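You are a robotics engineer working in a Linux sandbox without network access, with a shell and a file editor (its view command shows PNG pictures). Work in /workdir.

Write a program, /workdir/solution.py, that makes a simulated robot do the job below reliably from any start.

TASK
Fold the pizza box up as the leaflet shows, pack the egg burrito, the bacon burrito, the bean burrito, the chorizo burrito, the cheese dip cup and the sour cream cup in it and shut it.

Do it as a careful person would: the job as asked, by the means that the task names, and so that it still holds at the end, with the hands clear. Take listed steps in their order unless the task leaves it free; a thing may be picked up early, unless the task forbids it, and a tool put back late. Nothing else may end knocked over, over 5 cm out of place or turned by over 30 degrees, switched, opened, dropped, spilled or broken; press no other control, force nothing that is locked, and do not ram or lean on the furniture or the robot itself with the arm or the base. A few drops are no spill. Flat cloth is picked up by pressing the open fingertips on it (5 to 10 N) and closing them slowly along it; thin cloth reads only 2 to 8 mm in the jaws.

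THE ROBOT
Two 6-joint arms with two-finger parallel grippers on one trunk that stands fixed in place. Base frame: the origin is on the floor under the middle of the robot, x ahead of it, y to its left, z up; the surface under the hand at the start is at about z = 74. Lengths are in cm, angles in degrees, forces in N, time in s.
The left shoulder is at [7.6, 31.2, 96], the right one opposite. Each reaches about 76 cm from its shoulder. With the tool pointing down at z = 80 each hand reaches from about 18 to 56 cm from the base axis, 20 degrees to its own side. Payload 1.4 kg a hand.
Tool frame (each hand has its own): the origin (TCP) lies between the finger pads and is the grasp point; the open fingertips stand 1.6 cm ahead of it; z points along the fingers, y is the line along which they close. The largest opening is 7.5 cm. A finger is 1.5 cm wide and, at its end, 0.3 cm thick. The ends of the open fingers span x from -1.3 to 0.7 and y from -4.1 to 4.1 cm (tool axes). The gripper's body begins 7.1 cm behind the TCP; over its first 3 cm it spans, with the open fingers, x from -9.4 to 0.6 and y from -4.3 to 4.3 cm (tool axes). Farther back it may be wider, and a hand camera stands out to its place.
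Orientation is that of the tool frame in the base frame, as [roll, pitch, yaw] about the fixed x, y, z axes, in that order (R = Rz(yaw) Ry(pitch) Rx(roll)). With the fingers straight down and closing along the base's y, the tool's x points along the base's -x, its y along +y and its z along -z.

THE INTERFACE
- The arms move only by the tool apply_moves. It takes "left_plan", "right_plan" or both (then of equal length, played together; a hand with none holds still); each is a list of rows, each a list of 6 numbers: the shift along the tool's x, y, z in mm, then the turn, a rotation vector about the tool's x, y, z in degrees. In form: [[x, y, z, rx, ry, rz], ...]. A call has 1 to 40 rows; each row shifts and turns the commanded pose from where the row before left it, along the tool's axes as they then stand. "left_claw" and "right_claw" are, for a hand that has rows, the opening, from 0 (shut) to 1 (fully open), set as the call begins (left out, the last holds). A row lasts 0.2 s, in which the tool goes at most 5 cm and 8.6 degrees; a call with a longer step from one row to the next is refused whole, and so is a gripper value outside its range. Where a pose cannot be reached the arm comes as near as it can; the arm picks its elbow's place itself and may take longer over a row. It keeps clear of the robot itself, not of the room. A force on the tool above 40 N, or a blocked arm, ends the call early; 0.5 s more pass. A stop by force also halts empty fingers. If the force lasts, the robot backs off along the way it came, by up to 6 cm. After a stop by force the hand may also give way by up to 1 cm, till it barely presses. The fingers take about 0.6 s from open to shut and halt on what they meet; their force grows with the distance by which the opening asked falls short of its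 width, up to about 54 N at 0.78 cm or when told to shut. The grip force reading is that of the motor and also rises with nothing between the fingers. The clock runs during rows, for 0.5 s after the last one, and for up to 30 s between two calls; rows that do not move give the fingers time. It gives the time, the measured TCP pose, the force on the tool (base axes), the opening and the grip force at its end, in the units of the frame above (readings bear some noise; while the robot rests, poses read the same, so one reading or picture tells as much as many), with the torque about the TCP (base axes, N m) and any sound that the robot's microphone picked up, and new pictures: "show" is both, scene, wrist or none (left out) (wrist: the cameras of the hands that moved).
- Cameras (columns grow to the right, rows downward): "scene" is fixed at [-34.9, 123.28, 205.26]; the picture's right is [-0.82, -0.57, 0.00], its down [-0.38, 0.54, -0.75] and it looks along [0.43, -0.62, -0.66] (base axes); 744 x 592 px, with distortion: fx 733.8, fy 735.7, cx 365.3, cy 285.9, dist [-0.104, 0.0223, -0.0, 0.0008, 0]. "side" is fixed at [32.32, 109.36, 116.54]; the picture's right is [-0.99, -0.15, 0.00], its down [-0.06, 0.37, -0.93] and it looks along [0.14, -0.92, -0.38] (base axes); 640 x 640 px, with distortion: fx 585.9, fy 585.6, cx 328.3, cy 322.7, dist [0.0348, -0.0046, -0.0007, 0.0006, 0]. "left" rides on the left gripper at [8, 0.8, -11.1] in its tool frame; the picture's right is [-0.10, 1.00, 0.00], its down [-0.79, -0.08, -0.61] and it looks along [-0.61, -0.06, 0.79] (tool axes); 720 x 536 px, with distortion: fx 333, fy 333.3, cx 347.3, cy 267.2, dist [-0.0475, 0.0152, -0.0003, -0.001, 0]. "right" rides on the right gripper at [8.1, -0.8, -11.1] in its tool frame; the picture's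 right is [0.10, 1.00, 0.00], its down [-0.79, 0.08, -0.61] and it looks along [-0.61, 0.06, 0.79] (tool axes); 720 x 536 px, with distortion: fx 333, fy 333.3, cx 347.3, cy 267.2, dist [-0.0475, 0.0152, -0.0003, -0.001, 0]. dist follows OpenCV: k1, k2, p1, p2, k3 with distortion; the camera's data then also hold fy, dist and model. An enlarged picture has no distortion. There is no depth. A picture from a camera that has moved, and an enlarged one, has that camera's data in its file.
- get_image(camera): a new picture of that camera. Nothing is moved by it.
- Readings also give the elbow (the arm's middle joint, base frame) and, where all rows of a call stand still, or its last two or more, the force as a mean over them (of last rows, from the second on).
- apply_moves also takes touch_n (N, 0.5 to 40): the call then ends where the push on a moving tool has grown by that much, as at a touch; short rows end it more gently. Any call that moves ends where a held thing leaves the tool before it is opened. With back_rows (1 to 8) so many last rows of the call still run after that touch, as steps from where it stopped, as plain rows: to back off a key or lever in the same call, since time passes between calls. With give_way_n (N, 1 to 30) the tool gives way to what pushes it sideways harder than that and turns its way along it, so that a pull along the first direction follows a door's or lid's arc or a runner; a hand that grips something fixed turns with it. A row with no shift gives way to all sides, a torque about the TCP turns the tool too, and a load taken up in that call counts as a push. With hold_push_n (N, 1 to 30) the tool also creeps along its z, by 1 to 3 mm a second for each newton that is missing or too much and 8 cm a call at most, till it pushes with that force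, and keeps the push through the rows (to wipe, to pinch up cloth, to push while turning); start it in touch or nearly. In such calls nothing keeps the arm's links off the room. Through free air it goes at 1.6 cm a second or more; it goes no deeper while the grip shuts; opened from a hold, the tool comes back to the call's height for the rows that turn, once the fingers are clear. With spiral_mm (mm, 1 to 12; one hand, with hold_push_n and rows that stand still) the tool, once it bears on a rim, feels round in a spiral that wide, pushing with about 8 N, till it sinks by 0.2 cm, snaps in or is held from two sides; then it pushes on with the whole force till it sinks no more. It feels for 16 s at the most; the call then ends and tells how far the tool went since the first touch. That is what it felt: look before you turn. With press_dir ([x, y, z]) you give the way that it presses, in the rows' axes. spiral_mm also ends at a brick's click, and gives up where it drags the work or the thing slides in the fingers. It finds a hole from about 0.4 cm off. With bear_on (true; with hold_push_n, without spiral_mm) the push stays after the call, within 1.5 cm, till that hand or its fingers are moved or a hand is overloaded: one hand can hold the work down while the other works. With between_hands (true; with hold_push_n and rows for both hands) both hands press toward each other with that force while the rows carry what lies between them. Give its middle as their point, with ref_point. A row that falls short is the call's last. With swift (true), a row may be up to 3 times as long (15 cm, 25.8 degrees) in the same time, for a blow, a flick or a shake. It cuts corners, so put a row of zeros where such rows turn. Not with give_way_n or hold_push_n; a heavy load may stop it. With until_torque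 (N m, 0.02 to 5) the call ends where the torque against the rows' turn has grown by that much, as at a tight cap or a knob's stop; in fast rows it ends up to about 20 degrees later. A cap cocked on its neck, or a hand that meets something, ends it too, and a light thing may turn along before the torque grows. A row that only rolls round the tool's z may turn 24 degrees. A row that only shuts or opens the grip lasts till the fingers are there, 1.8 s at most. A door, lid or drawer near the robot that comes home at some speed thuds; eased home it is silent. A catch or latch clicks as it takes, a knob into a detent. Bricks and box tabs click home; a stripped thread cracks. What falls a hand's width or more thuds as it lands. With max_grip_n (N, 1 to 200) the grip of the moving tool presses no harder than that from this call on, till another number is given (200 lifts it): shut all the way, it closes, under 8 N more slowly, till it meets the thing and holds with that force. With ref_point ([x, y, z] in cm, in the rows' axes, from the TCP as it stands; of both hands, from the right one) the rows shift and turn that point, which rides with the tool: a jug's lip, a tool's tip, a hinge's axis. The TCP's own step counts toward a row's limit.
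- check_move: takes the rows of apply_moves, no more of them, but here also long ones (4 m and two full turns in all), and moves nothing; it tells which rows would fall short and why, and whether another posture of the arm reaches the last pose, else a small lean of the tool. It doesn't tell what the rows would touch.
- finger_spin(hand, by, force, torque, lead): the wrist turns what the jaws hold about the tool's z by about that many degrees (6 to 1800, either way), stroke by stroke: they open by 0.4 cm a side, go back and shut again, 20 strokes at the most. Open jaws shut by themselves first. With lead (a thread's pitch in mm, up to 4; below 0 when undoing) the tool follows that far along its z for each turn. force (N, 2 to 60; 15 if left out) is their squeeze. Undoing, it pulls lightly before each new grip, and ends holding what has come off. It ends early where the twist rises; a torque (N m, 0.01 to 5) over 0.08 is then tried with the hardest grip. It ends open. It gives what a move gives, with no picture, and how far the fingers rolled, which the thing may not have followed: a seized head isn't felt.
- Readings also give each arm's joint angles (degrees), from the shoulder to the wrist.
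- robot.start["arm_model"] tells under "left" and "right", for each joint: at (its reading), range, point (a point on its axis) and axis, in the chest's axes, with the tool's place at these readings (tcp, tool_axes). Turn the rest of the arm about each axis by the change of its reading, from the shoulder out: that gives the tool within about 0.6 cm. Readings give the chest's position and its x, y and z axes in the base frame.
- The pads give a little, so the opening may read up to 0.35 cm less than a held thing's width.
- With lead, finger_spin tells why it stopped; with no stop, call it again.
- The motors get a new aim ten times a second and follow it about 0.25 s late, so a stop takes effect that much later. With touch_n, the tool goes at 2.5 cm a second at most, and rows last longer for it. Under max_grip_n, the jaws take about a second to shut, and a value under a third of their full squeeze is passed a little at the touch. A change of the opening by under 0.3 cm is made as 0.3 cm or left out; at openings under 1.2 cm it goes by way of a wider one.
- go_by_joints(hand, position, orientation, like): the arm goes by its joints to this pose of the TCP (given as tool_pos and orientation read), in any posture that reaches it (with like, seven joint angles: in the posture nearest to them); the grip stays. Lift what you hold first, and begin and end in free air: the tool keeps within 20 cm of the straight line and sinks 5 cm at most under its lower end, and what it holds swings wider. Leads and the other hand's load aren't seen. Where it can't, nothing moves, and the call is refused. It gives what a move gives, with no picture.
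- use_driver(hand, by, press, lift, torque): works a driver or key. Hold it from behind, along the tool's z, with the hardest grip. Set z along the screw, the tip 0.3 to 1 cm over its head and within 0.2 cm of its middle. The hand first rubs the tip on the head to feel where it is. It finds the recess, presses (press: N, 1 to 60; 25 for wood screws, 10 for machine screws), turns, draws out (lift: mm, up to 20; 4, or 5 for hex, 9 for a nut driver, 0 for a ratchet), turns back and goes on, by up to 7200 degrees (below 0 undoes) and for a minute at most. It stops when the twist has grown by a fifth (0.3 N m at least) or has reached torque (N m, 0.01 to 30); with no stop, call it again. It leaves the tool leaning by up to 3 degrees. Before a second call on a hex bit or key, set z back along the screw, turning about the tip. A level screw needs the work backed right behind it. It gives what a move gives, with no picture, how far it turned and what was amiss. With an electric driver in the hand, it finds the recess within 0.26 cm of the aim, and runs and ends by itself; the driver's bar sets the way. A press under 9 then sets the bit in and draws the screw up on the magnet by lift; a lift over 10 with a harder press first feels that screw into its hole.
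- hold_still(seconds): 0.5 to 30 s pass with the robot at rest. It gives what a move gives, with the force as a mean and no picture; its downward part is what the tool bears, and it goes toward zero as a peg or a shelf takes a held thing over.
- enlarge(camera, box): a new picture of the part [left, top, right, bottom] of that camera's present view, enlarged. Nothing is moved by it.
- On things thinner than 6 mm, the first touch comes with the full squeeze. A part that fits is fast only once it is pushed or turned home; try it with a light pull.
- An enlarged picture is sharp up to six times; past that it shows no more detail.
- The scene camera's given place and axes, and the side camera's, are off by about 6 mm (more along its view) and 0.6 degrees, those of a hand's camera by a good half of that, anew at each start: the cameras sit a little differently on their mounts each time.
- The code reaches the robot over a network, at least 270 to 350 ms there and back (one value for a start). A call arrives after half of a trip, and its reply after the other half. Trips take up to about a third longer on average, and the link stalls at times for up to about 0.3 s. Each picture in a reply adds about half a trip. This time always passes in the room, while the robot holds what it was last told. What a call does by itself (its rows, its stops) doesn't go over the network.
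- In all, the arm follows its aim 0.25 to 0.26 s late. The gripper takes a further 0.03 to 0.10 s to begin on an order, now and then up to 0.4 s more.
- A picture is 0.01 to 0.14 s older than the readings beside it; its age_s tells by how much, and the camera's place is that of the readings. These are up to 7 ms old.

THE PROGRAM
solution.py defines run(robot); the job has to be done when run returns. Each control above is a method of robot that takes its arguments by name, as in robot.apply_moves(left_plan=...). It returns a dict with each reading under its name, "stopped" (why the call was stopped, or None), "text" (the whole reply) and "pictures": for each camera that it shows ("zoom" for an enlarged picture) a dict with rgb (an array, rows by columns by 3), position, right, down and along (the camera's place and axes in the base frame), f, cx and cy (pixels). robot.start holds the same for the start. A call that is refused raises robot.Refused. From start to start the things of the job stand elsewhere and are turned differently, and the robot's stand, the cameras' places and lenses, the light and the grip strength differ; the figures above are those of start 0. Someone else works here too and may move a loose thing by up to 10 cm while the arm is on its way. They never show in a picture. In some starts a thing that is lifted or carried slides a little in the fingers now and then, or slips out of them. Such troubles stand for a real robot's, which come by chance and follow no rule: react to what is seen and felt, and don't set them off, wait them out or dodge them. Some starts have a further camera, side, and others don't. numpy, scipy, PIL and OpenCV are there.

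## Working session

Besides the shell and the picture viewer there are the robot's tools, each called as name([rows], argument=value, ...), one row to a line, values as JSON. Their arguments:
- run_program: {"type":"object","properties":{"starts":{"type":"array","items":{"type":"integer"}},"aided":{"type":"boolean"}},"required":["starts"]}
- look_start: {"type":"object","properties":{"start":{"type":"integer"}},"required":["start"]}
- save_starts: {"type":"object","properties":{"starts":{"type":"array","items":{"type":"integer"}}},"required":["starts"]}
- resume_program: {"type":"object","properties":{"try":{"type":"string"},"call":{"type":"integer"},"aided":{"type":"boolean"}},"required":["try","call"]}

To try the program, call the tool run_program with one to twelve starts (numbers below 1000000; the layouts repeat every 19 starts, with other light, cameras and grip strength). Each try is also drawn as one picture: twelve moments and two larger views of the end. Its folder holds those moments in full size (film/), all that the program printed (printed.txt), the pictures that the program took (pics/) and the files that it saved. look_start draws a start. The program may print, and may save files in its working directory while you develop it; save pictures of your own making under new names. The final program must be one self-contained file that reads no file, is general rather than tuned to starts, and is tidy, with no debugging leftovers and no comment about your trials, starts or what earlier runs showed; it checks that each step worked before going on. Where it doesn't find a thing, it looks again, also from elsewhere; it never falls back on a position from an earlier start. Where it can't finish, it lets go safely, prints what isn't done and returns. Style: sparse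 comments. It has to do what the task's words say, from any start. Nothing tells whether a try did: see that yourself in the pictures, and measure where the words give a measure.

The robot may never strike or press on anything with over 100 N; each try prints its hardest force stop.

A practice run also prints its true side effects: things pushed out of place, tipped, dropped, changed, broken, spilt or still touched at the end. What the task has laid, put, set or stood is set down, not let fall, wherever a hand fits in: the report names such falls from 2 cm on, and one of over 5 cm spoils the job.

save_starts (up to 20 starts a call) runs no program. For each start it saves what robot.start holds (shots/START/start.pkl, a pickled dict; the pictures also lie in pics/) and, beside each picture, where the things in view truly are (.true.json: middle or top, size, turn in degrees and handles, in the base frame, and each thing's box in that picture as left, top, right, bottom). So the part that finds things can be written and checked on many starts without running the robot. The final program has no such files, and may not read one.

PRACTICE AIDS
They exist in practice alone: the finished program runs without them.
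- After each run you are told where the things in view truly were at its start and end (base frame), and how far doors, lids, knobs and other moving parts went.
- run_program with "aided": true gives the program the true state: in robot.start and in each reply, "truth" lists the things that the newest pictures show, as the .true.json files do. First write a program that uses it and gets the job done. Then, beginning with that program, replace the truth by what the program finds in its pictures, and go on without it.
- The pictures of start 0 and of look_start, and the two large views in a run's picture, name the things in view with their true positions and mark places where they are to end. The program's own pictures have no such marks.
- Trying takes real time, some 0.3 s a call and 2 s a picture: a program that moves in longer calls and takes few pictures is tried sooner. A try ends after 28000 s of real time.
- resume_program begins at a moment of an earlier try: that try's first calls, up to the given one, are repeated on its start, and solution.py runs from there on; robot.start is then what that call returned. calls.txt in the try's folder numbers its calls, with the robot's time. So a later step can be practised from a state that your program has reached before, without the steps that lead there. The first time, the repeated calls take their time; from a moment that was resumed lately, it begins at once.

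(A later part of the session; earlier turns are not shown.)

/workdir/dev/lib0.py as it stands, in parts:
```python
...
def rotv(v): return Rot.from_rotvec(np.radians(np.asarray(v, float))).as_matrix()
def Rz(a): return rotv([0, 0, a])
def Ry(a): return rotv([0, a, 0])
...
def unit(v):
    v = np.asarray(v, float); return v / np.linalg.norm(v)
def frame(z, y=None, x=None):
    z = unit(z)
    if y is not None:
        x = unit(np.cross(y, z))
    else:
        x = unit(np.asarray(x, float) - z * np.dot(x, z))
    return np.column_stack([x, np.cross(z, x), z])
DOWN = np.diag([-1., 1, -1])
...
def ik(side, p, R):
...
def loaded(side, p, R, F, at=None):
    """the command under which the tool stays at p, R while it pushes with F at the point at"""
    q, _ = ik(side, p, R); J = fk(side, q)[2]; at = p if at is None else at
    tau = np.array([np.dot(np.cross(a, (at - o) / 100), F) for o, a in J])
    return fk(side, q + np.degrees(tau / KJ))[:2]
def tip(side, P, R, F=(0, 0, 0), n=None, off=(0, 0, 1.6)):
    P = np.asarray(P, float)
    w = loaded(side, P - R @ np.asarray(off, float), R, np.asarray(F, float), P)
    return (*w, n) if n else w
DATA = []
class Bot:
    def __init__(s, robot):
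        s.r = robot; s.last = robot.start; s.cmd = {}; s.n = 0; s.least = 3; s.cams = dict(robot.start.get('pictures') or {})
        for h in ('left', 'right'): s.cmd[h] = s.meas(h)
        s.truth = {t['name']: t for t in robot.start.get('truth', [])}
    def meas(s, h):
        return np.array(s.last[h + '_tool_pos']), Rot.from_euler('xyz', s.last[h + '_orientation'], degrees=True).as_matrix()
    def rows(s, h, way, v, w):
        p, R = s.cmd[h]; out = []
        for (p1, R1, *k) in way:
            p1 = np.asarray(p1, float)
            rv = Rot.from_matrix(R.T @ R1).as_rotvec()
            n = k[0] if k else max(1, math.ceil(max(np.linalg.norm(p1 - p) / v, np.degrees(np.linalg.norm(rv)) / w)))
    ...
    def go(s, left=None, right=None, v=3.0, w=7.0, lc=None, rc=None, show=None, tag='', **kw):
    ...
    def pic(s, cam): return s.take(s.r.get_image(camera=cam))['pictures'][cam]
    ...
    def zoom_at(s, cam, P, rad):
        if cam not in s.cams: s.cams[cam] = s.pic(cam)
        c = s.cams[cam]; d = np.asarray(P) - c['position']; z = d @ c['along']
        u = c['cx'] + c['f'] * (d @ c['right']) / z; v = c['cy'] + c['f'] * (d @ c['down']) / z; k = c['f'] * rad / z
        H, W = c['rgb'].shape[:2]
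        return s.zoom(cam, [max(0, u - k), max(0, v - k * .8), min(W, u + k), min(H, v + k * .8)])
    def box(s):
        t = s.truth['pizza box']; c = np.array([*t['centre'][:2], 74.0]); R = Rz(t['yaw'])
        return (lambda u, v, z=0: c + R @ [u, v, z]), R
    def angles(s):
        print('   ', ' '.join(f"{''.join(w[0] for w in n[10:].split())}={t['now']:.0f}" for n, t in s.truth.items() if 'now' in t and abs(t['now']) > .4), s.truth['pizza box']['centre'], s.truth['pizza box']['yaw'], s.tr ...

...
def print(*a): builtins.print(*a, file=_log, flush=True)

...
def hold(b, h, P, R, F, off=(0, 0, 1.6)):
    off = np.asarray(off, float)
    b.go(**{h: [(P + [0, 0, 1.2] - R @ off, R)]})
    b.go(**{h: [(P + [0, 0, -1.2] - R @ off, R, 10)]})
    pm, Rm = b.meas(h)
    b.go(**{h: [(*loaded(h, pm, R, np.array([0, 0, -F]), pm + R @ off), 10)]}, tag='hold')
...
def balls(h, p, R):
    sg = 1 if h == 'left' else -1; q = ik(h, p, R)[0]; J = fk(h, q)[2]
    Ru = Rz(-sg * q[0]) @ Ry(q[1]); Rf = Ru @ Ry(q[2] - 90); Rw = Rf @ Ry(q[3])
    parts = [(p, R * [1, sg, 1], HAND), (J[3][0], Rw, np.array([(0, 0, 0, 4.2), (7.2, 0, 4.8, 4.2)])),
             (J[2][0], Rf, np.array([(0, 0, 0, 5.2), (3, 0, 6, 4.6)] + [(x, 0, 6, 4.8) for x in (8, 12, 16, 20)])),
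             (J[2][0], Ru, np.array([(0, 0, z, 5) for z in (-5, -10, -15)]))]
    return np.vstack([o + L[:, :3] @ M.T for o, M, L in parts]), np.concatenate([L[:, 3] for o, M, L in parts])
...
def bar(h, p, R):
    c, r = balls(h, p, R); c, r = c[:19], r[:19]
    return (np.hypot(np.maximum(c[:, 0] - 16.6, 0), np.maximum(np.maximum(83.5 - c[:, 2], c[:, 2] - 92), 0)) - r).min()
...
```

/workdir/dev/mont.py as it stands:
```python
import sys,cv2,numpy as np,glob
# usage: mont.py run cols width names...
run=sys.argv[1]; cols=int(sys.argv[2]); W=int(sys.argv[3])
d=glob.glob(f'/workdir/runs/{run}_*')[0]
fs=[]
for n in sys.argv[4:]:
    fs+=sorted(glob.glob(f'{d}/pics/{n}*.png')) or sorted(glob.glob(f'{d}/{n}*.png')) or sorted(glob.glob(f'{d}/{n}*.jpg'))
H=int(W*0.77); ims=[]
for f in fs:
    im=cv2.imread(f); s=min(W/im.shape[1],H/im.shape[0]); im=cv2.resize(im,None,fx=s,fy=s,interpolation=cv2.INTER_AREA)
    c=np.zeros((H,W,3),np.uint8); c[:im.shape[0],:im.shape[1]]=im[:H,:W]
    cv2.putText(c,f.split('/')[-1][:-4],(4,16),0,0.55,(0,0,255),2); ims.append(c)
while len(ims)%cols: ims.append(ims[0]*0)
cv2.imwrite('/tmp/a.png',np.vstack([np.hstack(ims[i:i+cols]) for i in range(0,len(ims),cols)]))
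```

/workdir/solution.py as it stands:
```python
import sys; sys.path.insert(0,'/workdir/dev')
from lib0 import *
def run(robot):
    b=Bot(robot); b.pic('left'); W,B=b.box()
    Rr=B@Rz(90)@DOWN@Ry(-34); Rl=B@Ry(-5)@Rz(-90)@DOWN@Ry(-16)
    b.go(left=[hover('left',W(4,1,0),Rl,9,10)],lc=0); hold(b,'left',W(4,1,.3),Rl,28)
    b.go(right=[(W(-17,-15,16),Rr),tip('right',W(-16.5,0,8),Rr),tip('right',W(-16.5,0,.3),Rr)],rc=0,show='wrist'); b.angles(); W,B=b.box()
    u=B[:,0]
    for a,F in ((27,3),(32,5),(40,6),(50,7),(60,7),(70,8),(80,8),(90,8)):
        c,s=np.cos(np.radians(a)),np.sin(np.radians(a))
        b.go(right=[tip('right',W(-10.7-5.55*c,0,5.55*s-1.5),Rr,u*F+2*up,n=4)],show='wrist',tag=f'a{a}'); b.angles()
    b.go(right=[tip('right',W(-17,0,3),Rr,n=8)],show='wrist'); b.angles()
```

View /workdir/start0/pics/000_scene.png

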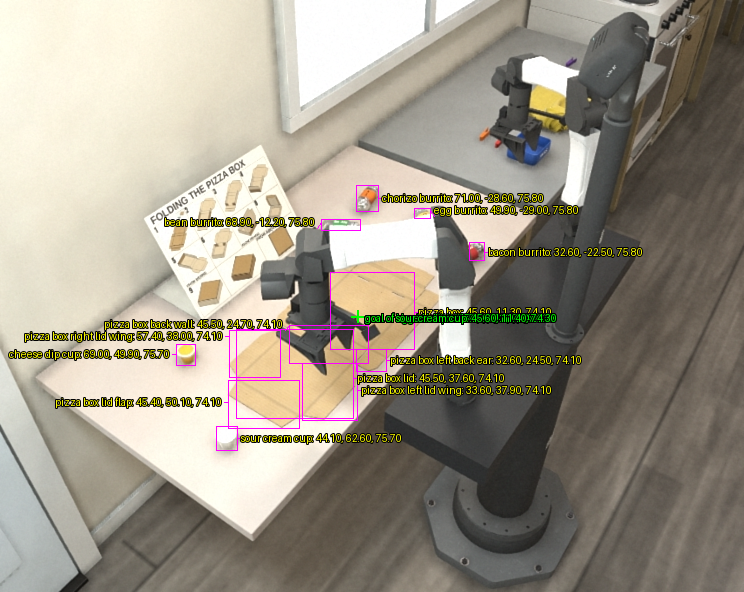

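View /workdir/start0/pics/000_side.png

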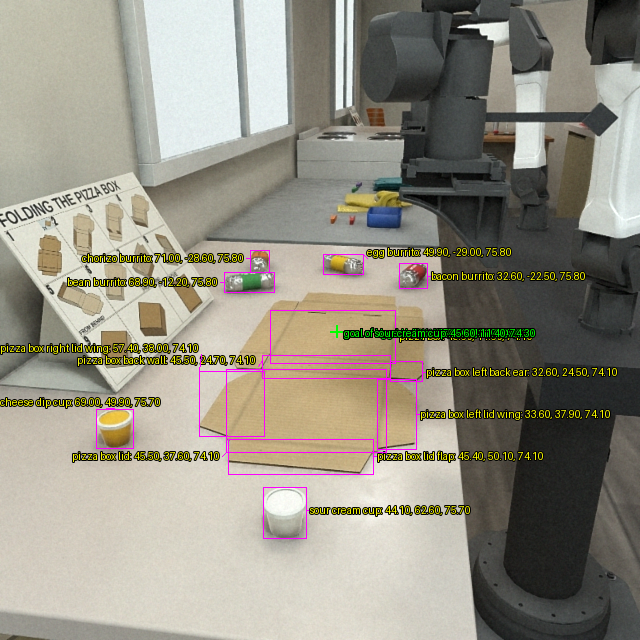

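```bash
cd /workdir; cat runs/013_start0/solution.py; cat runs/013_start0/log.txt | head -60; ls runs/013_start0 runs/013_start0/pics; cat runs/026_start0/log.txt; cat runs/026_start0/calls.txt | cut -c1-150
```

```text
import sys; sys.path.insert(0,'/workdir/dev')
from lib0 import *
def run(robot):
    b=Bot(robot)
    b.go(left=[([33,14,88],Rz(-90)@DOWN)],lc=1)
    e=b.truth['pizza box']['centre'][0]-15.7
    def RR(th): return Ry(-th)@Rz(-90)@DOWN
    def pose(xq,w,rho,dz):
        R=RR(-rho); s=-np.sign(R[0,1])
        return np.array([xq,14,74.3+dz])+R@[0,s*w/2,-1.6],R
    xq=e+7.2
    b.go(left=[pose(xq,7.5,-3,1.2)])
    b.go(left=[(*pose(xq,7.5,-3,-3.3),16)])
    b.go(left=[(*pose(xq-.3,7,-3,-3.3),2)],lc=0,max_grip_n=16)
    def roll(rs,xq,w):
        for i,r in enumerate(rs):
            b.go(left=[(*pose(xq,w,r,-3.3-r/30),2)],lc=0,max_grip_n=16+i*.3)
    roll((0,3,8,13),xq-.5,6.4)
    xq=e+5.55
    roll((18,23,28,33,38),xq,5); b.pic('left'); b.angles()
    b.go(left=[(*pose(xq,6.5,38,-3),2),(*pose(xq,6.5,0,-1.5),7)],lc=6.5/7.5,show='wrist'); b.angles()
    b.zoom_at('side',[34,14,77],8)
    b.go(left=[(*pose(xq,4.8,2,-2.5),3)],lc=0,max_grip_n=12,show='wrist'); b.angles()
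    b.go(left=[(*pose(xq,4.6,38,-3.5),8)],show='wrist'); b.angles()
    b.zoom_at('side',[34,14,77],8)
    b.go(left=[(*pose(xq,6,38,-3),2),(*pose(xq,6,0,-1.5),7)],lc=6/7.5,show='wrist'); b.angles()
    b.zoom_at('side',[34,14,77],8)
    b.go(left=[(*pose(xq,0.3,2,-2),5)],lc=0,max_grip_n=20,show='wrist'); b.angles()
    b.zoom_at('side',[34,14,77],8)
    b.go(left=[(*pose(xq,0.3,20,-2),5)],show='wrist'); b.angles()
    b.zoom_at('side',[34,14,77],8)
    b.go(left=[(*pose(xq,0.3,0,0),5)],show='wrist'); b.angles()
    b.go(left=[(*pose(xq,0.3,0,.3),3),(*pose(xq,0.3,0,10),5)],lc=.5,show='wrist'); b.angles()
    b.zoom_at('side',[34,14,77],8)
    b.take(robot.hold_still(seconds=20)); b.pic('left'); b.angles()
#1  l t=3.6 p=[32.74 14.24 88.04] err=[-0.26  0.24  0.04] rot=[-0.1  0.3  0.5] F=[-3.9, 3.0, -1.3] w=7.5 g=0.1 T=[-0.03, 0.08, 0.04]
#2  l t=5.2 p=[33.55 13.86 77.19] err=[ 0.28 -0.14  0.29] rot=[-0.8 -0.2  0.1] F=[0.5, 0.8, 1.6] w=7.5 g=0.2 T=[0.02, 0.08, -0.04]
#3  l t=9.3 p=[33.52 13.92 75.63] err=[ 0.25 -0.08  3.23] rot=[0.1 0.1 0.1] F=[-1.9, 1.1, 26.1] w=7.5 g=0.1 T=[-0.17, 0.99, 0.03]
#4  l t=15.5 p=[33.06 13.96 75.63] err=[-0.16 -0.04  3.22] rot=[1.3 0.4 0.4] F=[-4.6, -0.9, 24.4] w=6.37 g=12.8 T=[-0.17, 0.06, 0.04]
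#5  l t=16.7 p=[33.12 13.94 75.66] err=[-0.28 -0.06  3.06] rot=[ 2.1 -1.   0.4] F=[-8.6, -0.1, 20.7] w=6.34 g=12.3 T=[-0.1, -0.66, -0.07]
#6  l t=17.9 p=[33.22 13.93 75.84] err=[-0.27 -0.07  3.17] rot=[ 2.1 -0.6  0.2] F=[-8.1, -0.9, 20.6] w=6.34 g=15.3 T=[-0.12, -0.7, -0.11]
#7  l t=19.2 p=[33.41 13.96 76.11] err=[-0.24 -0.04  3.35] rot=[ 2.1 -0.4 -0. ] F=[-6.6, -2.6, 20.4] w=6.3 g=13.6 T=[-0.1, -0.85, -0.15]
#8  l t=21.1 p=[33.31 13.99 76.4 ] err=[-0.53 -0.01  3.55] rot=[1.9 0.8 0.4] F=[-5.0, -1.4, 15.4] w=5.58 g=7.0 T=[-0.07, -0.55, -0.24]
#9  l t=22.4 p=[33.27 13.98 76.46] err=[-0.3  -0.02  3.77] rot=[2.1 0.3 0.6] F=[-4.1, -1.1, 17.9] w=5.18 g=10.4 T=[-0.09, -0.7, -0.08]
#10  l t=23.6 p=[33.44 13.99 76.64] err=[-0.33 -0.01  3.96] rot=[2.4 0.5 0.4] F=[-3.4, 0.4, 18.1] w=5.1 g=15.4 T=[-0.12, -0.61, -0.08]
#11  l t=24.9 p=[33.69 14.03 76.8 ] err=[-0.3   0.03  4.15] rot=[2.2 1.  0.3] F=[-2.5, -0.2, 16.9] w=5.09 g=15.2 T=[-0.11, -0.55, -0.14]
#12  l t=26.1 p=[33.94 14.05 76.93] err=[-0.28  0.05  4.33] rot=[1.9 1.1 0.3] F=[-2.0, -1.3, 15.0] w=5.07 g=14.5 T=[-0.06, -0.51, -0.14]
#13  l t=27.4 p=[34.21 14.05 77.04] err=[-0.26  0.05  4.51] rot=[2.  1.2 0. ] F=[-1.2, -0.2, 14.7] w=5.06 g=14.0 T=[-0.13, -0.5, -0.14]
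    ls=41 [45.7, 11.3, 74.1] 0.0 0
#15  l t=30.6 p=[32.11 14.07 75.94] err=[-0.09  0.07  1.54] rot=[1.2 0.8 0.3] F=[-1.8, -1.4, 9.3] w=6.43 g=0.1 T=[-0.06, -0.2, -0.03]
    ls=15 [45.7, 11.3, 74.1] 0.0 0
#17  l t=32.9 p=[32.73 14.08 75.86] err=[-0.38  0.08  2.38] rot=[ 1.6 -0.2  0.4] F=[-6.8, 0.4, 17.3] w=5.14 g=12.6 T=[-0.05, -0.44, 0.04]
    ls=16 [45.7, 11.3, 74.1] 0.0 0
#18  l t=35.6 p=[34.27 14.15 77.15] err=[-0.35  0.15  3.67] rot=[ 1.7  1.4 -0.6] F=[-4.6, 2.7, 12.8] w=5.02 g=8.3 T=[-0.28, -0.46, -0.05]
    ls=54 [45.7, 11.3, 74.1] 0.0 0
#20  l t=38.9 p=[32.42 14.11 75.9 ] err=[-0.03  0.11  1.5 ] rot=[1.4 0.8 0.2] F=[-0.2, -1.4, 9.4] w=6.0 g=0.1 T=[-0.04, -0.18, -0.04]
    ls=23 [45.7, 11.3, 74.1] 0.0 0
#22  l t=41.5 p=[34.63 14.22 75.96] err=[-0.73  0.22  2.06] rot=[1.8 0.7 0.7] F=[-5.2, -1.7, 13.4] w=4.91 g=13.6 T=[0.04, -0.37, 0.09]
    ls=26 [47.4, 11.6, 74.1] 2.0 0
#24  l t=44.1 p=[35.26 14.26 76.8 ] err=[-0.6   0.26  2.95] rot=[1.8 1.  0.3] F=[-6.2, 1.4, 13.3] w=4.46 g=12.8 T=[-0.05, -0.43, -0.03]
    ls=46 [47.4, 11.6, 74.1] 2.0 0
#26  l t=46.8 p=[34.56 14.29 76.66] err=[-0.74  0.29  0.76] rot=[1.1 2.3 0.6] F=[1.2, -2.9, 3.8] w=3.7 g=7.6 T=[0.0, -0.06, 0.02]
    ls=33 [47.6, 11.6, 74.1] 1.0 0
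#27  l t=49.5 p=[34.96 14.12 85.08] err=[-0.34  0.12 -0.82] rot=[0.4 1.1 0.1] F=[-0.1, 0.6, -2.3] w=3.76 g=0.0 T=[-0.02, -0.01, 0.0]
    ls=25 [48.3, 11.6, 74.2] 2.0 0
    ls=25 [48.3, 11.6, 74.2] 2.0 0
runs/013_start0:
calls.txt
data.pkl
film
film.png
log.txt
pics
printed.txt
solution.py

runs/013_start0/pics:
000_left.json
000_left.png
000_right.json
000_right.png
000_scene.json
000_scene.png
000_side.json
000_side.png
018_left.json
018_left.png
019_left.json
019_left.png
020_zoom.json
020_zoom.png
021_left.json
021_left.png
023_left.json
023_left.png
024_zoom.json
024_zoom.png
025_left.json
025_left.png
027_zoom.json
027_zoom.png
028_left.json
028_left.png
029_zoom.json
029_zoom.png
030_left.json
030_left.png
032_zoom.json
032_zoom.png
033_left.json
033_left.png
034_left.json
034_left.png
036_zoom.json
036_zoom.png
039_left.json
039_left.png
#2  l t=92.7 p=[45.39  4.84 82.91] err=[-0.4  0.4 -0.1] rot=[1. 0. 1.] F=[ 0.4 -0.7 -1.3  0. ] Fr=0.6 w=0.0 g=41.4
#3  l t=94.1 p=[45.54  5.15 77.28] err=[0.  0.3 0.2] rot=[ 0. -1.  0.] F=[-0.3 -0.4 -1.7  0. ] Fr=0.8 w=0.0 g=41.7
#4  l t=96.9 p=[45.54  5.14 76.06] err=[0.  0.3 1.4] rot=[ 1. -0.  0.] F=[ 1.7 -1.5 -6.8  0. ] Fr=6.2 w=0.0 g=42.1
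#5 hold l t=99.8 p=[44.85  5.54 75.25] err=[ 7.7 -4.7  7.1] rot=[ -9. -16.  -0.] F=[ -0.6   0.4 -25.9   0. ] Fr=26.8 w=0.0 g=42.0
   gap 2.1 at #6  row 22
#6  r t=105.7 p=[26.99 -2.67 76.14] err=[0.4 0.3 0.5] rot=[ 1. -0.  0.] F=[ 0.2  1.5 -3.5  0. ] Fr=2.7 w=0.0 g=41.5
    ls=24 lfe=0 [42.2, 2.4, 74.1] 16.0 0
   gap 1.5 at #7 a27 row 1
   gap 0.6 at #7 a27 row 2
   gap -0.2 at #7 a27 row 3
#7 a27 r t=107.5 p=[27.49 -2.7  76.39] err=[-2.5 -1.6 -1.3] rot=[-3.  5. -0.] F=[ 2.5  0.5  1.8 -0. ] Fr=0.2 w=0.0 g=41.4
    ls=27 lfe=0 [42.2, 2.4, 74.1] 16.0 0
#8 a32 r t=109.4 p=[27.74 -2.65 76.7 ] err=[-4.  -2.2 -2.1] rot=[-5.  9.  0.] F=[ 4.7  1.   2.8 -0. ] Fr=-0.3 w=0.0 g=41.9
    ls=31 lfe=0 [42.2, 2.4, 74.1] 16.0 0
#9 a40 r t=111.2 p=[28.12 -2.57 77.24] err=[-4.8 -2.5 -2.6] rot=[-6. 11.  0.] F=[ 5.6  1.   3.  -0. ] Fr=0.5 w=0.0 g=40.9
    ls=37 lfe=0 [42.2, 2.4, 74.1] 16.0 0
#10 a50 r t=113.0 p=[28.83 -2.41 78.03] err=[-5.5 -2.8 -2.9] rot=[-7. 13.  0.] F=[ 6.5  1.9  2.  -0. ] Fr=1.2 w=0.0 g=41.7
    ls=48 lfe=0 [42.3, 2.4, 74.1] 16.0 0
   gap -0.8 at #11 a60 row 2
#11 a60 r t=114.9 p=[29.88 -2.12 78.83] err=[-5.2 -2.7 -2.7] rot=[-6. 12. -0.] F=[ 6.3  2.4  0.4 -0. ] Fr=1.8 w=0.0 g=41.8
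    ls=62 lfe=0 [42.3, 2.4, 74.1] 16.0 0
   gap -1.4 at #12 a70 row 1
#12 a70 r t=116.7 p=[32.83 -1.18 79.98] err=[-3.8 -2.2 -2.4] rot=[-5.  9. -1.] F=[ 4.1  2.1  1.  -0. ] Fr=-1.9 w=0.0 g=41.7
    ls=95 lfe=0 [42.3, 2.4, 74.1] 16.0 0
   gap -2.0 at #13 a80 row 1
#13 a80 r t=118.6 p=[32.96 -1.12 80.1 ] err=[-4.6 -2.3 -2.5] rot=[-5.  9. -1.] F=[ 4.   1.3  0.8 -0. ] Fr=-1.1 w=0.0 g=41.5
    ls=96 lfe=0 [42.3, 2.4, 74.1] 16.0 0
#14 a90 r t=120.5 p=[32.97 -1.11 80.1 ] err=[-5.6 -2.5 -2.6] rot=[-5.  9. -1.] F=[ 3.9  0.8  0.1 -0. ] Fr=-1.4 w=0.0 g=41.2
    ls=97 lfe=0 [42.3, 2.4, 74.1] 16.0 0
#15  r t=123.3 p=[24.69 -3.65 77.41] err=[-1.4 -0.5 -0.9] rot=[-1.  0. -0.] F=[-0.2 -4.7  8.1 -0. ] Fr=-1.0 w=0.0 g=41.5
    ls=54 lfe=0 [42.3, 2.4, 74.1] 16.0 0
1 3.6 s apply_moves
2 5.2 s apply_moves
3 9.3 s apply_moves
4 15.5 s apply_moves
5 16.7 s apply_moves
6 17.9 s apply_moves
7 19.2 s apply_moves
8 21.1 s apply_moves
9 22.4 s apply_moves
10 23.6 s apply_moves
11 24.9 s apply_moves
12 26.1 s apply_moves
13 27.4 s apply_moves
14 27.7 s get_image
15 30.6 s apply_moves
16 31.3 s enlarge
17 32.9 s apply_moves
18 35.6 s apply_moves
19 36.1 s enlarge
20 38.9 s apply_moves
21 39.4 s enlarge
22 41.5 s apply_moves
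23 42.0 s enlarge
24 44.1 s apply_moves
25 44.6 s enlarge
26 46.8 s apply_moves
27 49.5 s apply_moves
28 49.9 s enlarge
29 70.9 s hold_still
30 71.4 s get_image
31 71.9 s get_image
32 74.0 s apply_moves
33 75.5 s apply_moves
34 78.3 s apply_moves
35 81.2 s apply_moves
36 85.2 s apply_moves
37 87.7 s apply_moves
38 89.9 s apply_moves
39 90.3 s get_image
40 92.7 s apply_moves
41 94.1 s apply_moves
42 96.9 s apply_moves
43 99.8 s apply_moves
44 105.7 s apply_moves
45 107.5 s apply_moves
46 109.4 s apply_moves
47 111.2 s apply_moves
48 113.0 s apply_moves
49 114.9 s apply_moves
50 116.7 s apply_moves
51 118.6 s apply_moves
52 120.5 s apply_moves
53 123.3 s apply_moves
```

```bash
cd /workdir; python - <<'E'
import re
s=open('dev/lib0.py').read()
s=s.replace("""        s.truth = {t['name']: t for t in robot.start.get('truth', [])}
""","""        s.truth = {t['name']: t for t in robot.start.get('truth', [])}
        if robot.start['t'] > 0:
            import glob
            for f in sorted(glob.glob('/workdir/runs/*/data.pkl')):
                for d in pickle.load(open(f, 'rb')):
                    if np.linalg.norm(d[1] - s.meas(d[0])[0]) < .25 and f.split('/')[-2][:3] in FROM: s.cmd[d[0]] = (d[3], d[4])
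            print('resumed', [np.round(s.cmd[h][0] - s.meas(h)[0], 1) for h in s.cmd])
""").replace("DATA = []","DATA = []; FROM = []")
s+='''
def push(b, h, P, R, F, tag='', tol=.35, Fmax=11, n=4, off=(0, 0, 1.6), it=3):
    """push the fingertip to P against a load along F, adding force while it lags"""
    F = np.asarray(F, float); d = unit(F); f = np.linalg.norm(F)
    for i in range(it):
        b.go(**{h: [tip(h, P, R, d * f, n=n if i == 0 else 2, off=off)]}, tag=tag)
        p, Rm = b.meas(h); lag = (P - p - Rm @ np.asarray(off)) @ d
        if lag < tol or f >= Fmax: break
        f = min(Fmax, f + min(1.5, lag * 1.3))
    return f
'''
open('dev/lib0.py','w').write(s)
E
cat > solution.py <<'E'
import sys; sys.path.insert(0,'/workdir/dev')
from lib0 import *
FROM.append('026')
def run(robot):
    b=Bot(robot); b.pic('left'); W,B=b.box()
    Rr=B@Rz(90)@DOWN@Ry(-30); Rl=B@Rz(-90)@DOWN@Ry(-20)
    p,R=b.meas('left'); b.go(left=[(p+[0,0,.3],R,8),(p+[0,0,4],R)])
    hold(b,'left',W(0,8,.3),Rl,28)
    b.go(right=[tip('right',W(-17,-5,3),Rr)],show='wrist'); b.angles(); W,B=b.box()
    u=B[:,0]; f=5
    for a in (60,75,90,105,120,135,150,160,170):
        c,s=np.cos(np.radians(a)),np.sin(np.radians(a))
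        P=W(-10.15-4.2*c-.45*s,-5,4.2*s-.45*c+.15)
        f=push(b,'right',P,Rr,(u*s+up*c)*f,tag=f'a{a}'); b.pic('right'); b.angles()
    b.zoom_at('side',W(-8,0,2),14)
    b.go(right=[tip('right',W(-6,-5,9),Rr,n=10)],show='wrist'); b.angles()
    b.zoom_at('side',W(-8,0,2),14)
E
python dev/dry.py 0 42.3 2.4 16; grep gap /tmp/dry/log.txt
```

```text
Traceback (most recent call last):
  File "/workdir/dev/dry.py", line 28, in <module>
    runpy.run_path('/workdir/solution.py')['run'](Mock()); print('dry ok')
    ~~~~~~~~~~~~~~~~~~~~~~~~~~~~~~~~~~~~~~~~~~~~~^^^^^^^^
  File "/workdir/solution.py", line 7, in run
    p,R=b.meas('left'); b.go(left=[(p+[0,0,.3],R,8),(p+[0,0,4],R)])
                        ~~~~^^^^^^^^^^^^^^^^^^^^^^^^^^^^^^^^^^^^^^^
  File "/workdir/dev/lib0.py", line 94, in go
    if m[1] < 0: raise RuntimeError(f'REACH {h} {np.round(m[0])} {m[1]:.1f} {tag}')
                 ^^^^^^^^^^^^^^^^^^^^^^^^^^^^^^^^^^^^^^^^^^^^^^^^^^^^^^^^^^^^^^^^^^
RuntimeError: REACH left [-38.   7.  80.  92.  90. -38.] -4.4 
```

resume_program(try="026_start0", call=53, aided=true)

```text
start 0: the program ran to its end; ended at 166 s after 33 calls; force stops 0; side effects: order box is still touched; picture: runs/027_start0/film.png
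truly, at the start (base frame, cm): pizza box middle [45.6, 11.3, 74.1], turned 0.0 degrees; egg burrito middle [49.9, -29.0, 75.8], turned -33.0 degrees; pizza box inside top [45.6, 11.4, 74.3], turned 0.0 degrees; bacon burrito middle [32.6, -22.5, 75.8], turned 73.0 degrees; bean burrito middle [68.9, -12.2, 75.8], turned -152.0 degrees; chorizo burrito middle [71.0, -28.6, 75.8], turned 102.0 degrees; cheese dip cup middle [69.0, 49.9, 75.7], turned 141.0 degrees; sour cream cup middle [44.1, 62.6, 75.7], turned -166.0 degrees; pizza box left lid wing middle [33.6, 37.9, 74.1], turned to 0.0 degrees (shut 90.0, open 0.0); pizza box lid flap middle [45.4, 50.1, 74.1], turned to 0.0 degrees (shut 90.0, open 0.0); pizza box lid middle [45.5, 37.6, 74.1], turned to 0.0 degrees (shut 90.0, open 0.0); pizza box left back ear middle [32.6, 24.5, 74.1], turned to 0.0 degrees (shut 90.0, open 0.0); pizza box back wall middle [45.5, 24.7, 74.1], turned to -0.0 degrees (shut 90.0, open 0.0); pizza box right lid wing middle [57.4, 38.0, 74.1], turned to 0.0 degrees (shut 90.0, open 0.0)
truly, at the end (base frame, cm): pizza box middle [42.3, 2.4, 74.1], turned 16.0 degrees; egg burrito middle [49.9, -29.0, 75.8], turned -33.0 degrees; pizza box inside top [42.2, 2.6, 74.3], turned 16.0 degrees; bacon burrito middle [32.5, -22.8, 75.8], turned 74.0 degrees; bean burrito middle [68.9, -12.2, 75.8], turned -152.0 degrees; chorizo burrito middle [71.0, -28.6, 75.8], turned 102.0 degrees; cheese dip cup middle [69.0, 49.9, 75.7], turned 141.0 degrees; sour cream cup middle [44.1, 62.6, 75.7], turned -166.0 degrees; pizza box back wall middle [38.6, 15.3, 74.1], turned to 0.1 degrees (shut 90.0, open 0.0); pizza box left side middle [32.1, -0.5, 76.9], turned to 80.7 degrees (shut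 90.0, open 0.0); pizza box left front ear middle [35.7, -13.2, 76.9], turned to -0.5 degrees (shut 90.0, open 0.0); pizza box left back ear middle [28.4, 12.2, 76.9], turned to -0.5 degrees (shut 90.0, open 0.0); pizza box right back ear middle [51.0, 18.7, 74.2], turned to 0.1 degrees (shut 90.0, open 0.0); pizza box front wall middle [46.0, -10.5, 74.2], turned to 0.0 degrees (shut 90.0, open 0.0); pizza box right side middle [54.7, 6.0, 74.2], turned to 0.1 degrees (shut 90.0, open 0.0); pizza box wall top middle [46.8, -13.5, 74.2], turned to -0.0 degrees (shut 90.0, open 0.0)
truly, parts that move: pizza box left lid wing turns from 90 (shut) to 0 (open) degrees: 0 at the start, 0 to 0.1 on the way, 0.1 at the end; pizza box lid flap turns from 90 (shut) to 0 (open) degrees: 0 at the start, 0 to 0 on the way, 0 at the end; pizza box lid turns from 90 (shut) to 0 (open) degrees: 0 at the start, -0.1 to 0 on the way, -0.1 at the end; pizza box left back ear turns from 90 (shut) to 0 (open) degrees: 0 at the start, -7.8 to 0.1 on the way, -0.5 at the end; pizza box back wall turns from 90 (shut) to 0 (open) degrees: -0 at the start, -0 to 0.1 on the way, 0.1 at the end; pizza box right lid wing turns from 90 (shut) to 0 (open) degrees: 0 at the start, 0 to 0 on the way, 0 at the end; pizza box left side turns from 90 (shut) to 0 (open) degrees: 24.5 at the start, 24.5 to 138.5 on the way, 80.7 at the end; pizza box left front ear turns from 90 (shut) to 0 (open) degrees: 0.5 at the start, -7.8 to 0.5 on the way, -0.5 at the end
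```

```bash
cd /workdir; cat runs/027*/log.txt
```

```text
resumed [array([-7.8,  4.7, -7.2]), array([1.4, 0.5, 0.9])]
#2  l t=127.1 p=[44.25  5.88 78.19] err=[-0.7  0.4 -1.2] rot=[ 1.  1. -0.] F=[-0.5  0.1  3.8  0. ] Fr=-0.9 w=0.0 g=41.6
#3  l t=128.6 p=[39.69 10.87 76.2 ] err=[-0.3  0.3 -0.8] rot=[1. 1. 0.] F=[-0.6  0.1  4.7  0. ] Fr=-1.1 w=0.0 g=41.7
#4  l t=131.5 p=[40.14 10.69 76.03] err=[0.2 0.1 1.4] rot=[ 1. -1.  0.] F=[ 1.9 -2.3 -9.   0. ] Fr=8.5 w=0.0 g=42.0
#5 hold l t=134.3 p=[39.46 11.13 75.39] err=[ 6.6 -4.2  4.9] rot=[ -9. -13.  -0.] F=[ -0.6   0.4 -25.6   0. ] Fr=25.6 w=0.0 g=41.2
   gap 2.2 at #6  row 0
#6  r t=135.6 p=[26.1  -7.54 77.72] err=[-1.5  0.3 -0.7] rot=[ 1.  1. -0.] F=[ 0.3 -5.4  8.6 -0. ] Fr=-2.8 w=0.0 g=41.0
    ls=54 lfe=0 [42.2, 2.4, 74.1] 16.0 0
#7 a60 r t=137.4 p=[31.96 -5.79 80.44] err=[-3.5 -1.  -0.3] rot=[-2.  5. -0.] F=[ 2.9  1.5 -5.4 -0. ] Fr=3.3 w=0.0 g=41.6
    ls=74 lfe=0 [42.2, 2.4, 74.1] 16.0 0
#9 a75 r t=139.5 p=[33.17 -5.44 80.62] err=[-3.4 -0.8 -0.6] rot=[-1.  4. -0.] F=[ 2.2  0.1 -3.7 -0. ] Fr=1.7 w=0.0 g=41.7
    ls=87 lfe=0 [42.2, 2.4, 74.1] 16.0 0
#11 a90 r t=141.7 p=[33.99 -5.22 80.6 ] err=[-3.6 -0.6 -0.6] rot=[-1.  4. -0.] F=[ 2.2 -0.5 -3.3 -0. ] Fr=2.4 w=0.0 g=41.1
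    ls=96 lfe=0 [42.2, 2.4, 74.1] 16.0 0
#13 a105 r t=143.8 p=[34.36 -5.25 80.07] err=[-3.9 -0.6 -0.6] rot=[-1.  5. -0.] F=[ 2.8 -0.6 -2.7 -0. ] Fr=1.9 w=0.0 g=40.8
    ls=99 lfe=0 [42.2, 2.4, 74.1] 16.0 0
#15 a120 r t=146.0 p=[34.5  -5.35 79.44] err=[-4.2 -0.6 -0.5] rot=[-1.  6. -0.] F=[ 3.2 -0.5 -3.4 -0. ] Fr=2.3 w=0.0 g=41.6
#16 a120 r t=147.3 p=[34.64 -5.37 79.45] err=[-4.8 -0.8 -0.6] rot=[-1.  7.  0.] F=[ 4.1 -0.1 -4.1 -0. ] Fr=4.1 w=0.0 g=41.8
#17 a120 r t=148.6 p=[34.72 -5.33 79.44] err=[-5.4 -0.9 -0.8] rot=[-1.  9.  0.] F=[ 4.9  0.1 -4.5 -0. ] Fr=1.6 w=0.0 g=41.7
    ls=104 lfe=0 [42.2, 2.4, 74.1] 16.0 0
#19 a135 r t=150.9 p=[35.79 -5.11 78.67] err=[-4.5 -0.4 -0.2] rot=[0. 6. 0.] F=[ 3.8 -0.4 -5.8 -0. ] Fr=5.9 w=0.0 g=41.3
#20 a135 r t=152.2 p=[35.97 -5.05 78.56] err=[-4.6 -0.3 -0.3] rot=[0. 7. 0.] F=[ 4.1 -0.6 -5.2 -0. ] Fr=3.7 w=0.0 g=41.1
    ls=130 [42.3, 2.4, 74.1] 16.0 0
#22 a150 r t=154.4 p=[36.14 -5.02 78.21] err=[-3.4  0.3  1.1] rot=[2. 4. 0.] F=[ 3.   0.  -9.8 -0. ] Fr=9.4 w=0.0 g=41.9
#23 a150 r t=155.7 p=[36.19 -5.02 78.11] err=[-3.6  0.4  1.1] rot=[2. 5. 0.] F=[  3.6   0.1 -10.   -0. ] Fr=10.2 w=0.0 g=41.3
#24 a150 r t=157.0 p=[36.23 -5.03 78.06] err=[-3.8  0.4  1.2] rot=[2. 5. 0.] F=[  4.    0.2 -10.4  -0. ] Fr=11.2 w=0.0 g=41.5
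    ls=138 lfe=-8 lbe=-8 [42.3, 2.4, 74.1] 16.0 0
#26 a160 r t=159.2 p=[34.75 -5.85 76.65] err=[-4.2  0.2  1.1] rot=[ 1.  6. -0.] F=[  4.   -0.1 -10.2  -0. ] Fr=10.9 w=0.0 g=41.5
    ls=113 lfe=-0 lbe=-0 [42.3, 2.4, 74.1] 16.0 0
#28 a170 r t=161.3 p=[34.23 -6.36 75.72] err=[-3.3  0.3  1.4] rot=[ 2.  4. -0.] F=[  2.3  -0.3 -10.5  -0. ] Fr=11.2 w=0.0 g=41.4
    ls=115 lfe=-0 lbe=-0 [42.3, 2.4, 74.1] 16.0 0
#32  r t=165.7 p=[36.19 -5.25 83.28] err=[-1.8 -0.4 -1.1] rot=[-1.  1. -0.] F=[-0.6 -2.   2.3 -0. ] Fr=-1.3 w=0.0 g=41.8
    ls=81 lfe=-0 lbe=-0 [42.3, 2.4, 74.1] 16.0 0
```

```bash
cd /workdir; ls runs/027*/pics | grep png | tr '\n' ' '; python dev/mont.py 027 3 520 '0*zoom' '0*right'; cat runs/027*/calls.txt | tail -3
```

```text
074_right.png 075_left.png 082_right.png 084_right.png 086_right.png 089_right.png 091_right.png 095_right.png 099_right.png 103_right.png 106_right.png 108_right.png 109_side.png 110_zoom.png 111_right.png 112_zoom.png 84 162.7 s enlarge
85 165.7 s apply_moves
86 166.2 s enlarge
```

View /tmp/a.png

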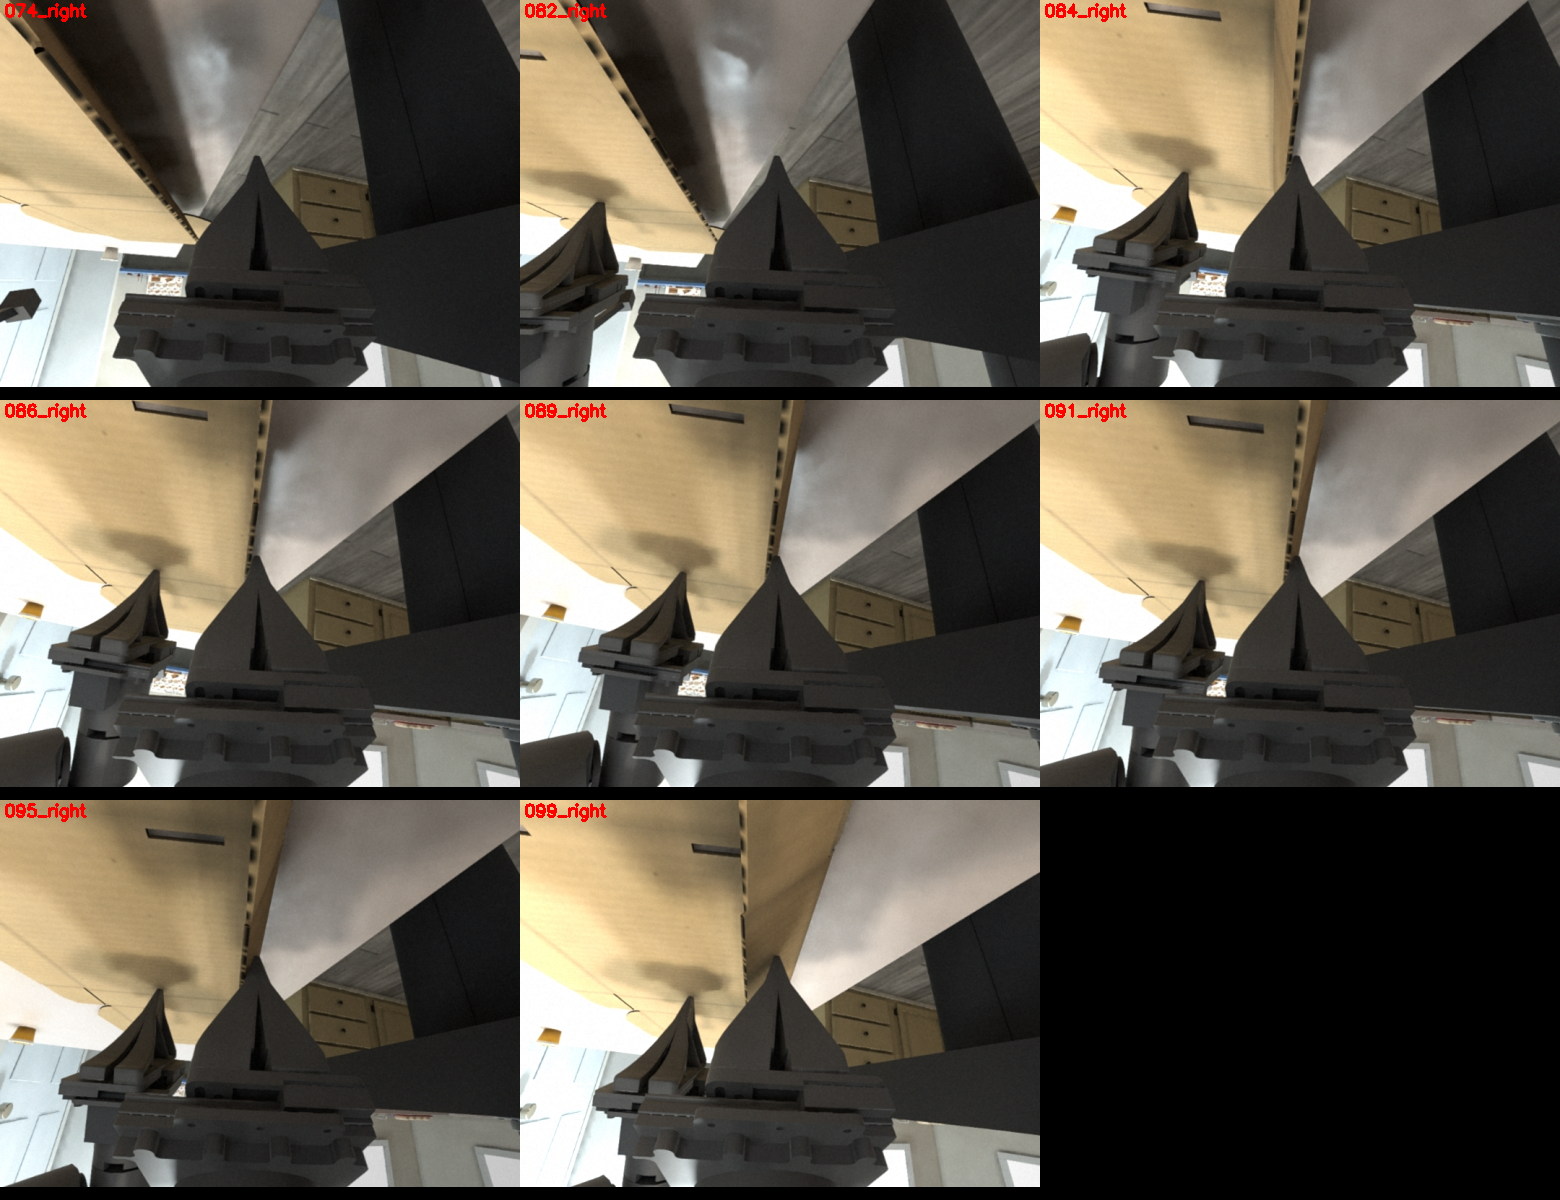

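```bash
mkdir -p /tmp/w; cd /tmp/w; cat > f1.py <<'E'
import sys; sys.path.insert(0,'/workdir/dev')
from lib0 import *
import builtins; print=builtins.print
def low(h,p,R):
    c,r=balls(h,p,R); return (c[2:,2]-r[2:]).min()-74.3
def score(h,H,d,sg,lam,rmax=50):
    ax=np.cross(d,up); R0=frame(-up,y=sg*d)@Ry(lam); m=[];g=[];l=[]
    for rho,w,ins in ((-5,7.5,1.1),(25,5.2,0),(rmax,5.2,0),(0,0,0),(45,0,0)):
        R=rotv(ax*rho)@R0; P=H-d*ins; off=np.array([0,-sg*w/2,1.6])
        p,Rc=loaded(h,P-R@off,R,-up*(25 if w else 8),P)
        m.append(min(ik(h,p,Rc)[1],ik(h,P-R@off,R)[1])); g.append(min(bar(h,p,Rc),bar(h,P-R@off,R))); l.append(low(h,P-R@off,R))
    return min(m),min(g),min(l)
for cx,cy in ((39,-3),(37,-3)):
  for name,u,v,d,al in (('near',-10.15,0,(-1,0,0),(0,1,0)),('far',10.15,0,(1,0,0),(0,1,0)),('nwing',-9.7,26,(-1,0,0),(0,1,0)),('fwing',9.7,26,(1,0,0),(0,1,0)),('flap',0,36.5,(0,1,0),(1,0,0))):
    for h in('left','right'):
      o=[]
      for s in(-3,3):
        H=np.array([cx+u,cy+v,74.3])+s*np.array(al)
        for sg in(1,-1):
          for lam in range(-35,36,5):
            m,g,l=score(h,H,np.array(d,float),sg,lam); o.append((round(min(m,g*5,l*10+5),1),s,sg,lam,round(m),round(g,1),round(l,1)))
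      o.sort(reverse=True); print(cx,name,h,[tuple(map(float,x)) for x in o[:2]], [tuple(map(float,x)) for x in o if abs(x[3])<=15][0])
E
python f1.py
```

```text
39 near left [(3.8, 3.0, -1.0, -20.0, 8.0, 1.1, -0.1), (3.6, 3.0, -1.0, -25.0, 15.0, 0.7, -0.1)] (1.7, 3.0, -1.0, -15.0, 2.0, 1.3, -0.1)
39 near right [(3.8, 3.0, 1.0, -20.0, 8.0, 1.1, -0.1), (3.6, 3.0, 1.0, -25.0, 15.0, 0.7, -0.1)] (1.8, -3.0, 1.0, -10.0, 2.0, 0.4, -0.2)
39 far left [(3.1, 3.0, 1.0, -30.0, 6.0, 8.8, -0.2), (2.3, 3.0, 1.0, -35.0, 10.0, 8.8, -0.3)] (-1.3, 3.0, -1.0, 5.0, -1.0, 9.6, -0.5)
39 far right [(3.8, -3.0, -1.0, -20.0, 7.0, 8.6, -0.1), (3.6, -3.0, -1.0, -25.0, 11.0, 8.4, -0.1)] (3.3, -3.0, -1.0, -15.0, 3.0, 8.9, -0.1)
39 nwing left [(-0.1, -3.0, -1.0, 5.0, 3.0, 0.1, -0.5), (-1.7, 3.0, 1.0, 10.0, 9.0, -0.2, -0.7)] (-0.1, -3.0, -1.0, 5.0, 3.0, 0.1, -0.5)
39 nwing right [(-5.8, -3.0, 1.0, -35.0, -6.0, 1.7, -0.3), (-15.0, -3.0, 1.0, -30.0, -15.0, 1.7, -0.2)] (-37.3, -3.0, -1.0, 15.0, -37.0, 2.2, -0.9)
39 fwing left [(3.8, 3.0, 1.0, -20.0, 24.0, 7.0, -0.1), (3.8, 3.0, -1.0, -20.0, 18.0, 7.6, -0.1)] (3.6, 3.0, 1.0, -15.0, 23.0, 7.0, -0.1)
39 fwing right [(-20.2, -3.0, 1.0, 25.0, -20.0, 11.8, -2.1), (-24.0, -3.0, 1.0, 30.0, -17.0, 12.3, -2.9)] (-31.2, -3.0, 1.0, 15.0, -31.0, 11.3, -0.9)
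39 flap left [(3.8, 3.0, 1.0, -20.0, 36.0, 4.7, -0.1), (3.6, 3.0, 1.0, -15.0, 37.0, 6.6, -0.1)] (3.6, 3.0, 1.0, -15.0, 37.0, 6.6, -0.1)
39 flap right [(-59.7, -3.0, -1.0, 35.0, -60.0, -1.8, -3.7), (-61.6, -3.0, -1.0, 30.0, -62.0, -1.4, -2.9)] (-68.8, -3.0, -1.0, 15.0, -69.0, 0.7, -0.9)
37 near left [(-3.1, 3.0, -1.0, -10.0, 1.0, -0.6, -0.2), (-3.4, 3.0, -1.0, -15.0, 8.0, -0.7, -0.1)] (-3.1, 3.0, -1.0, -10.0, 1.0, -0.6, -0.2)
37 near right [(-2.0, -3.0, 1.0, 0.0, -1.0, -0.4, -0.4), (-2.8, -3.0, 1.0, -5.0, 3.0, -0.6, -0.3)] (-2.0, -3.0, 1.0, 0.0, -1.0, -0.4, -0.4)
37 far left [(3.8, 3.0, 1.0, -20.0, 4.0, 7.5, -0.1), (3.6, 3.0, 1.0, -25.0, 9.0, 7.2, -0.1)] (-0.7, 3.0, 1.0, -15.0, -1.0, 7.8, -0.1)
37 far right [(3.8, 3.0, -1.0, -20.0, 4.0, 7.5, -0.1), (3.8, -3.0, -1.0, -20.0, 15.0, 6.8, -0.1)] (3.6, -3.0, -1.0, -15.0, 11.0, 7.2, -0.1)
37 nwing left [(-0.7, -3.0, -1.0, 5.0, 7.0, -0.1, -0.5), (-1.7, 3.0, -1.0, 10.0, 10.0, -0.0, -0.7)] (-0.7, -3.0, -1.0, 5.0, 7.0, -0.1, -0.5)
37 nwing right [(-1.7, -3.0, 1.0, -35.0, 0.0, -0.3, -0.3), (-9.0, -3.0, 1.0, -30.0, -9.0, -0.3, -0.2)] (-35.1, -3.0, 1.0, -15.0, -35.0, -0.2, -0.1)
37 fwing left [(3.8, 3.0, 1.0, -20.0, 24.0, 5.2, -0.1), (3.8, 3.0, -1.0, -20.0, 17.0, 5.8, -0.1)] (3.6, 3.0, 1.0, -15.0, 24.0, 5.1, -0.1)
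37 fwing right [(-18.1, -3.0, 1.0, 25.0, -18.0, 10.0, -2.1), (-19.3, -3.0, 1.0, 20.0, -19.0, 9.7, -1.4)] (-25.1, -3.0, 1.0, 15.0, -25.0, 9.6, -0.9)
37 flap left [(3.8, 3.0, 1.0, -20.0, 36.0, 2.8, -0.1), (3.6, 3.0, 1.0, -15.0, 37.0, 4.8, -0.1)] (3.6, 3.0, 1.0, -15.0, 37.0, 4.8, -0.1)
37 flap right [(-58.6, -3.0, -1.0, 35.0, -59.0, -3.4, -3.7), (-60.3, -3.0, -1.0, 30.0, -60.0, -2.5, -2.9)] (-66.7, -3.0, -1.0, 15.0, -67.0, -0.7, -0.9)
```

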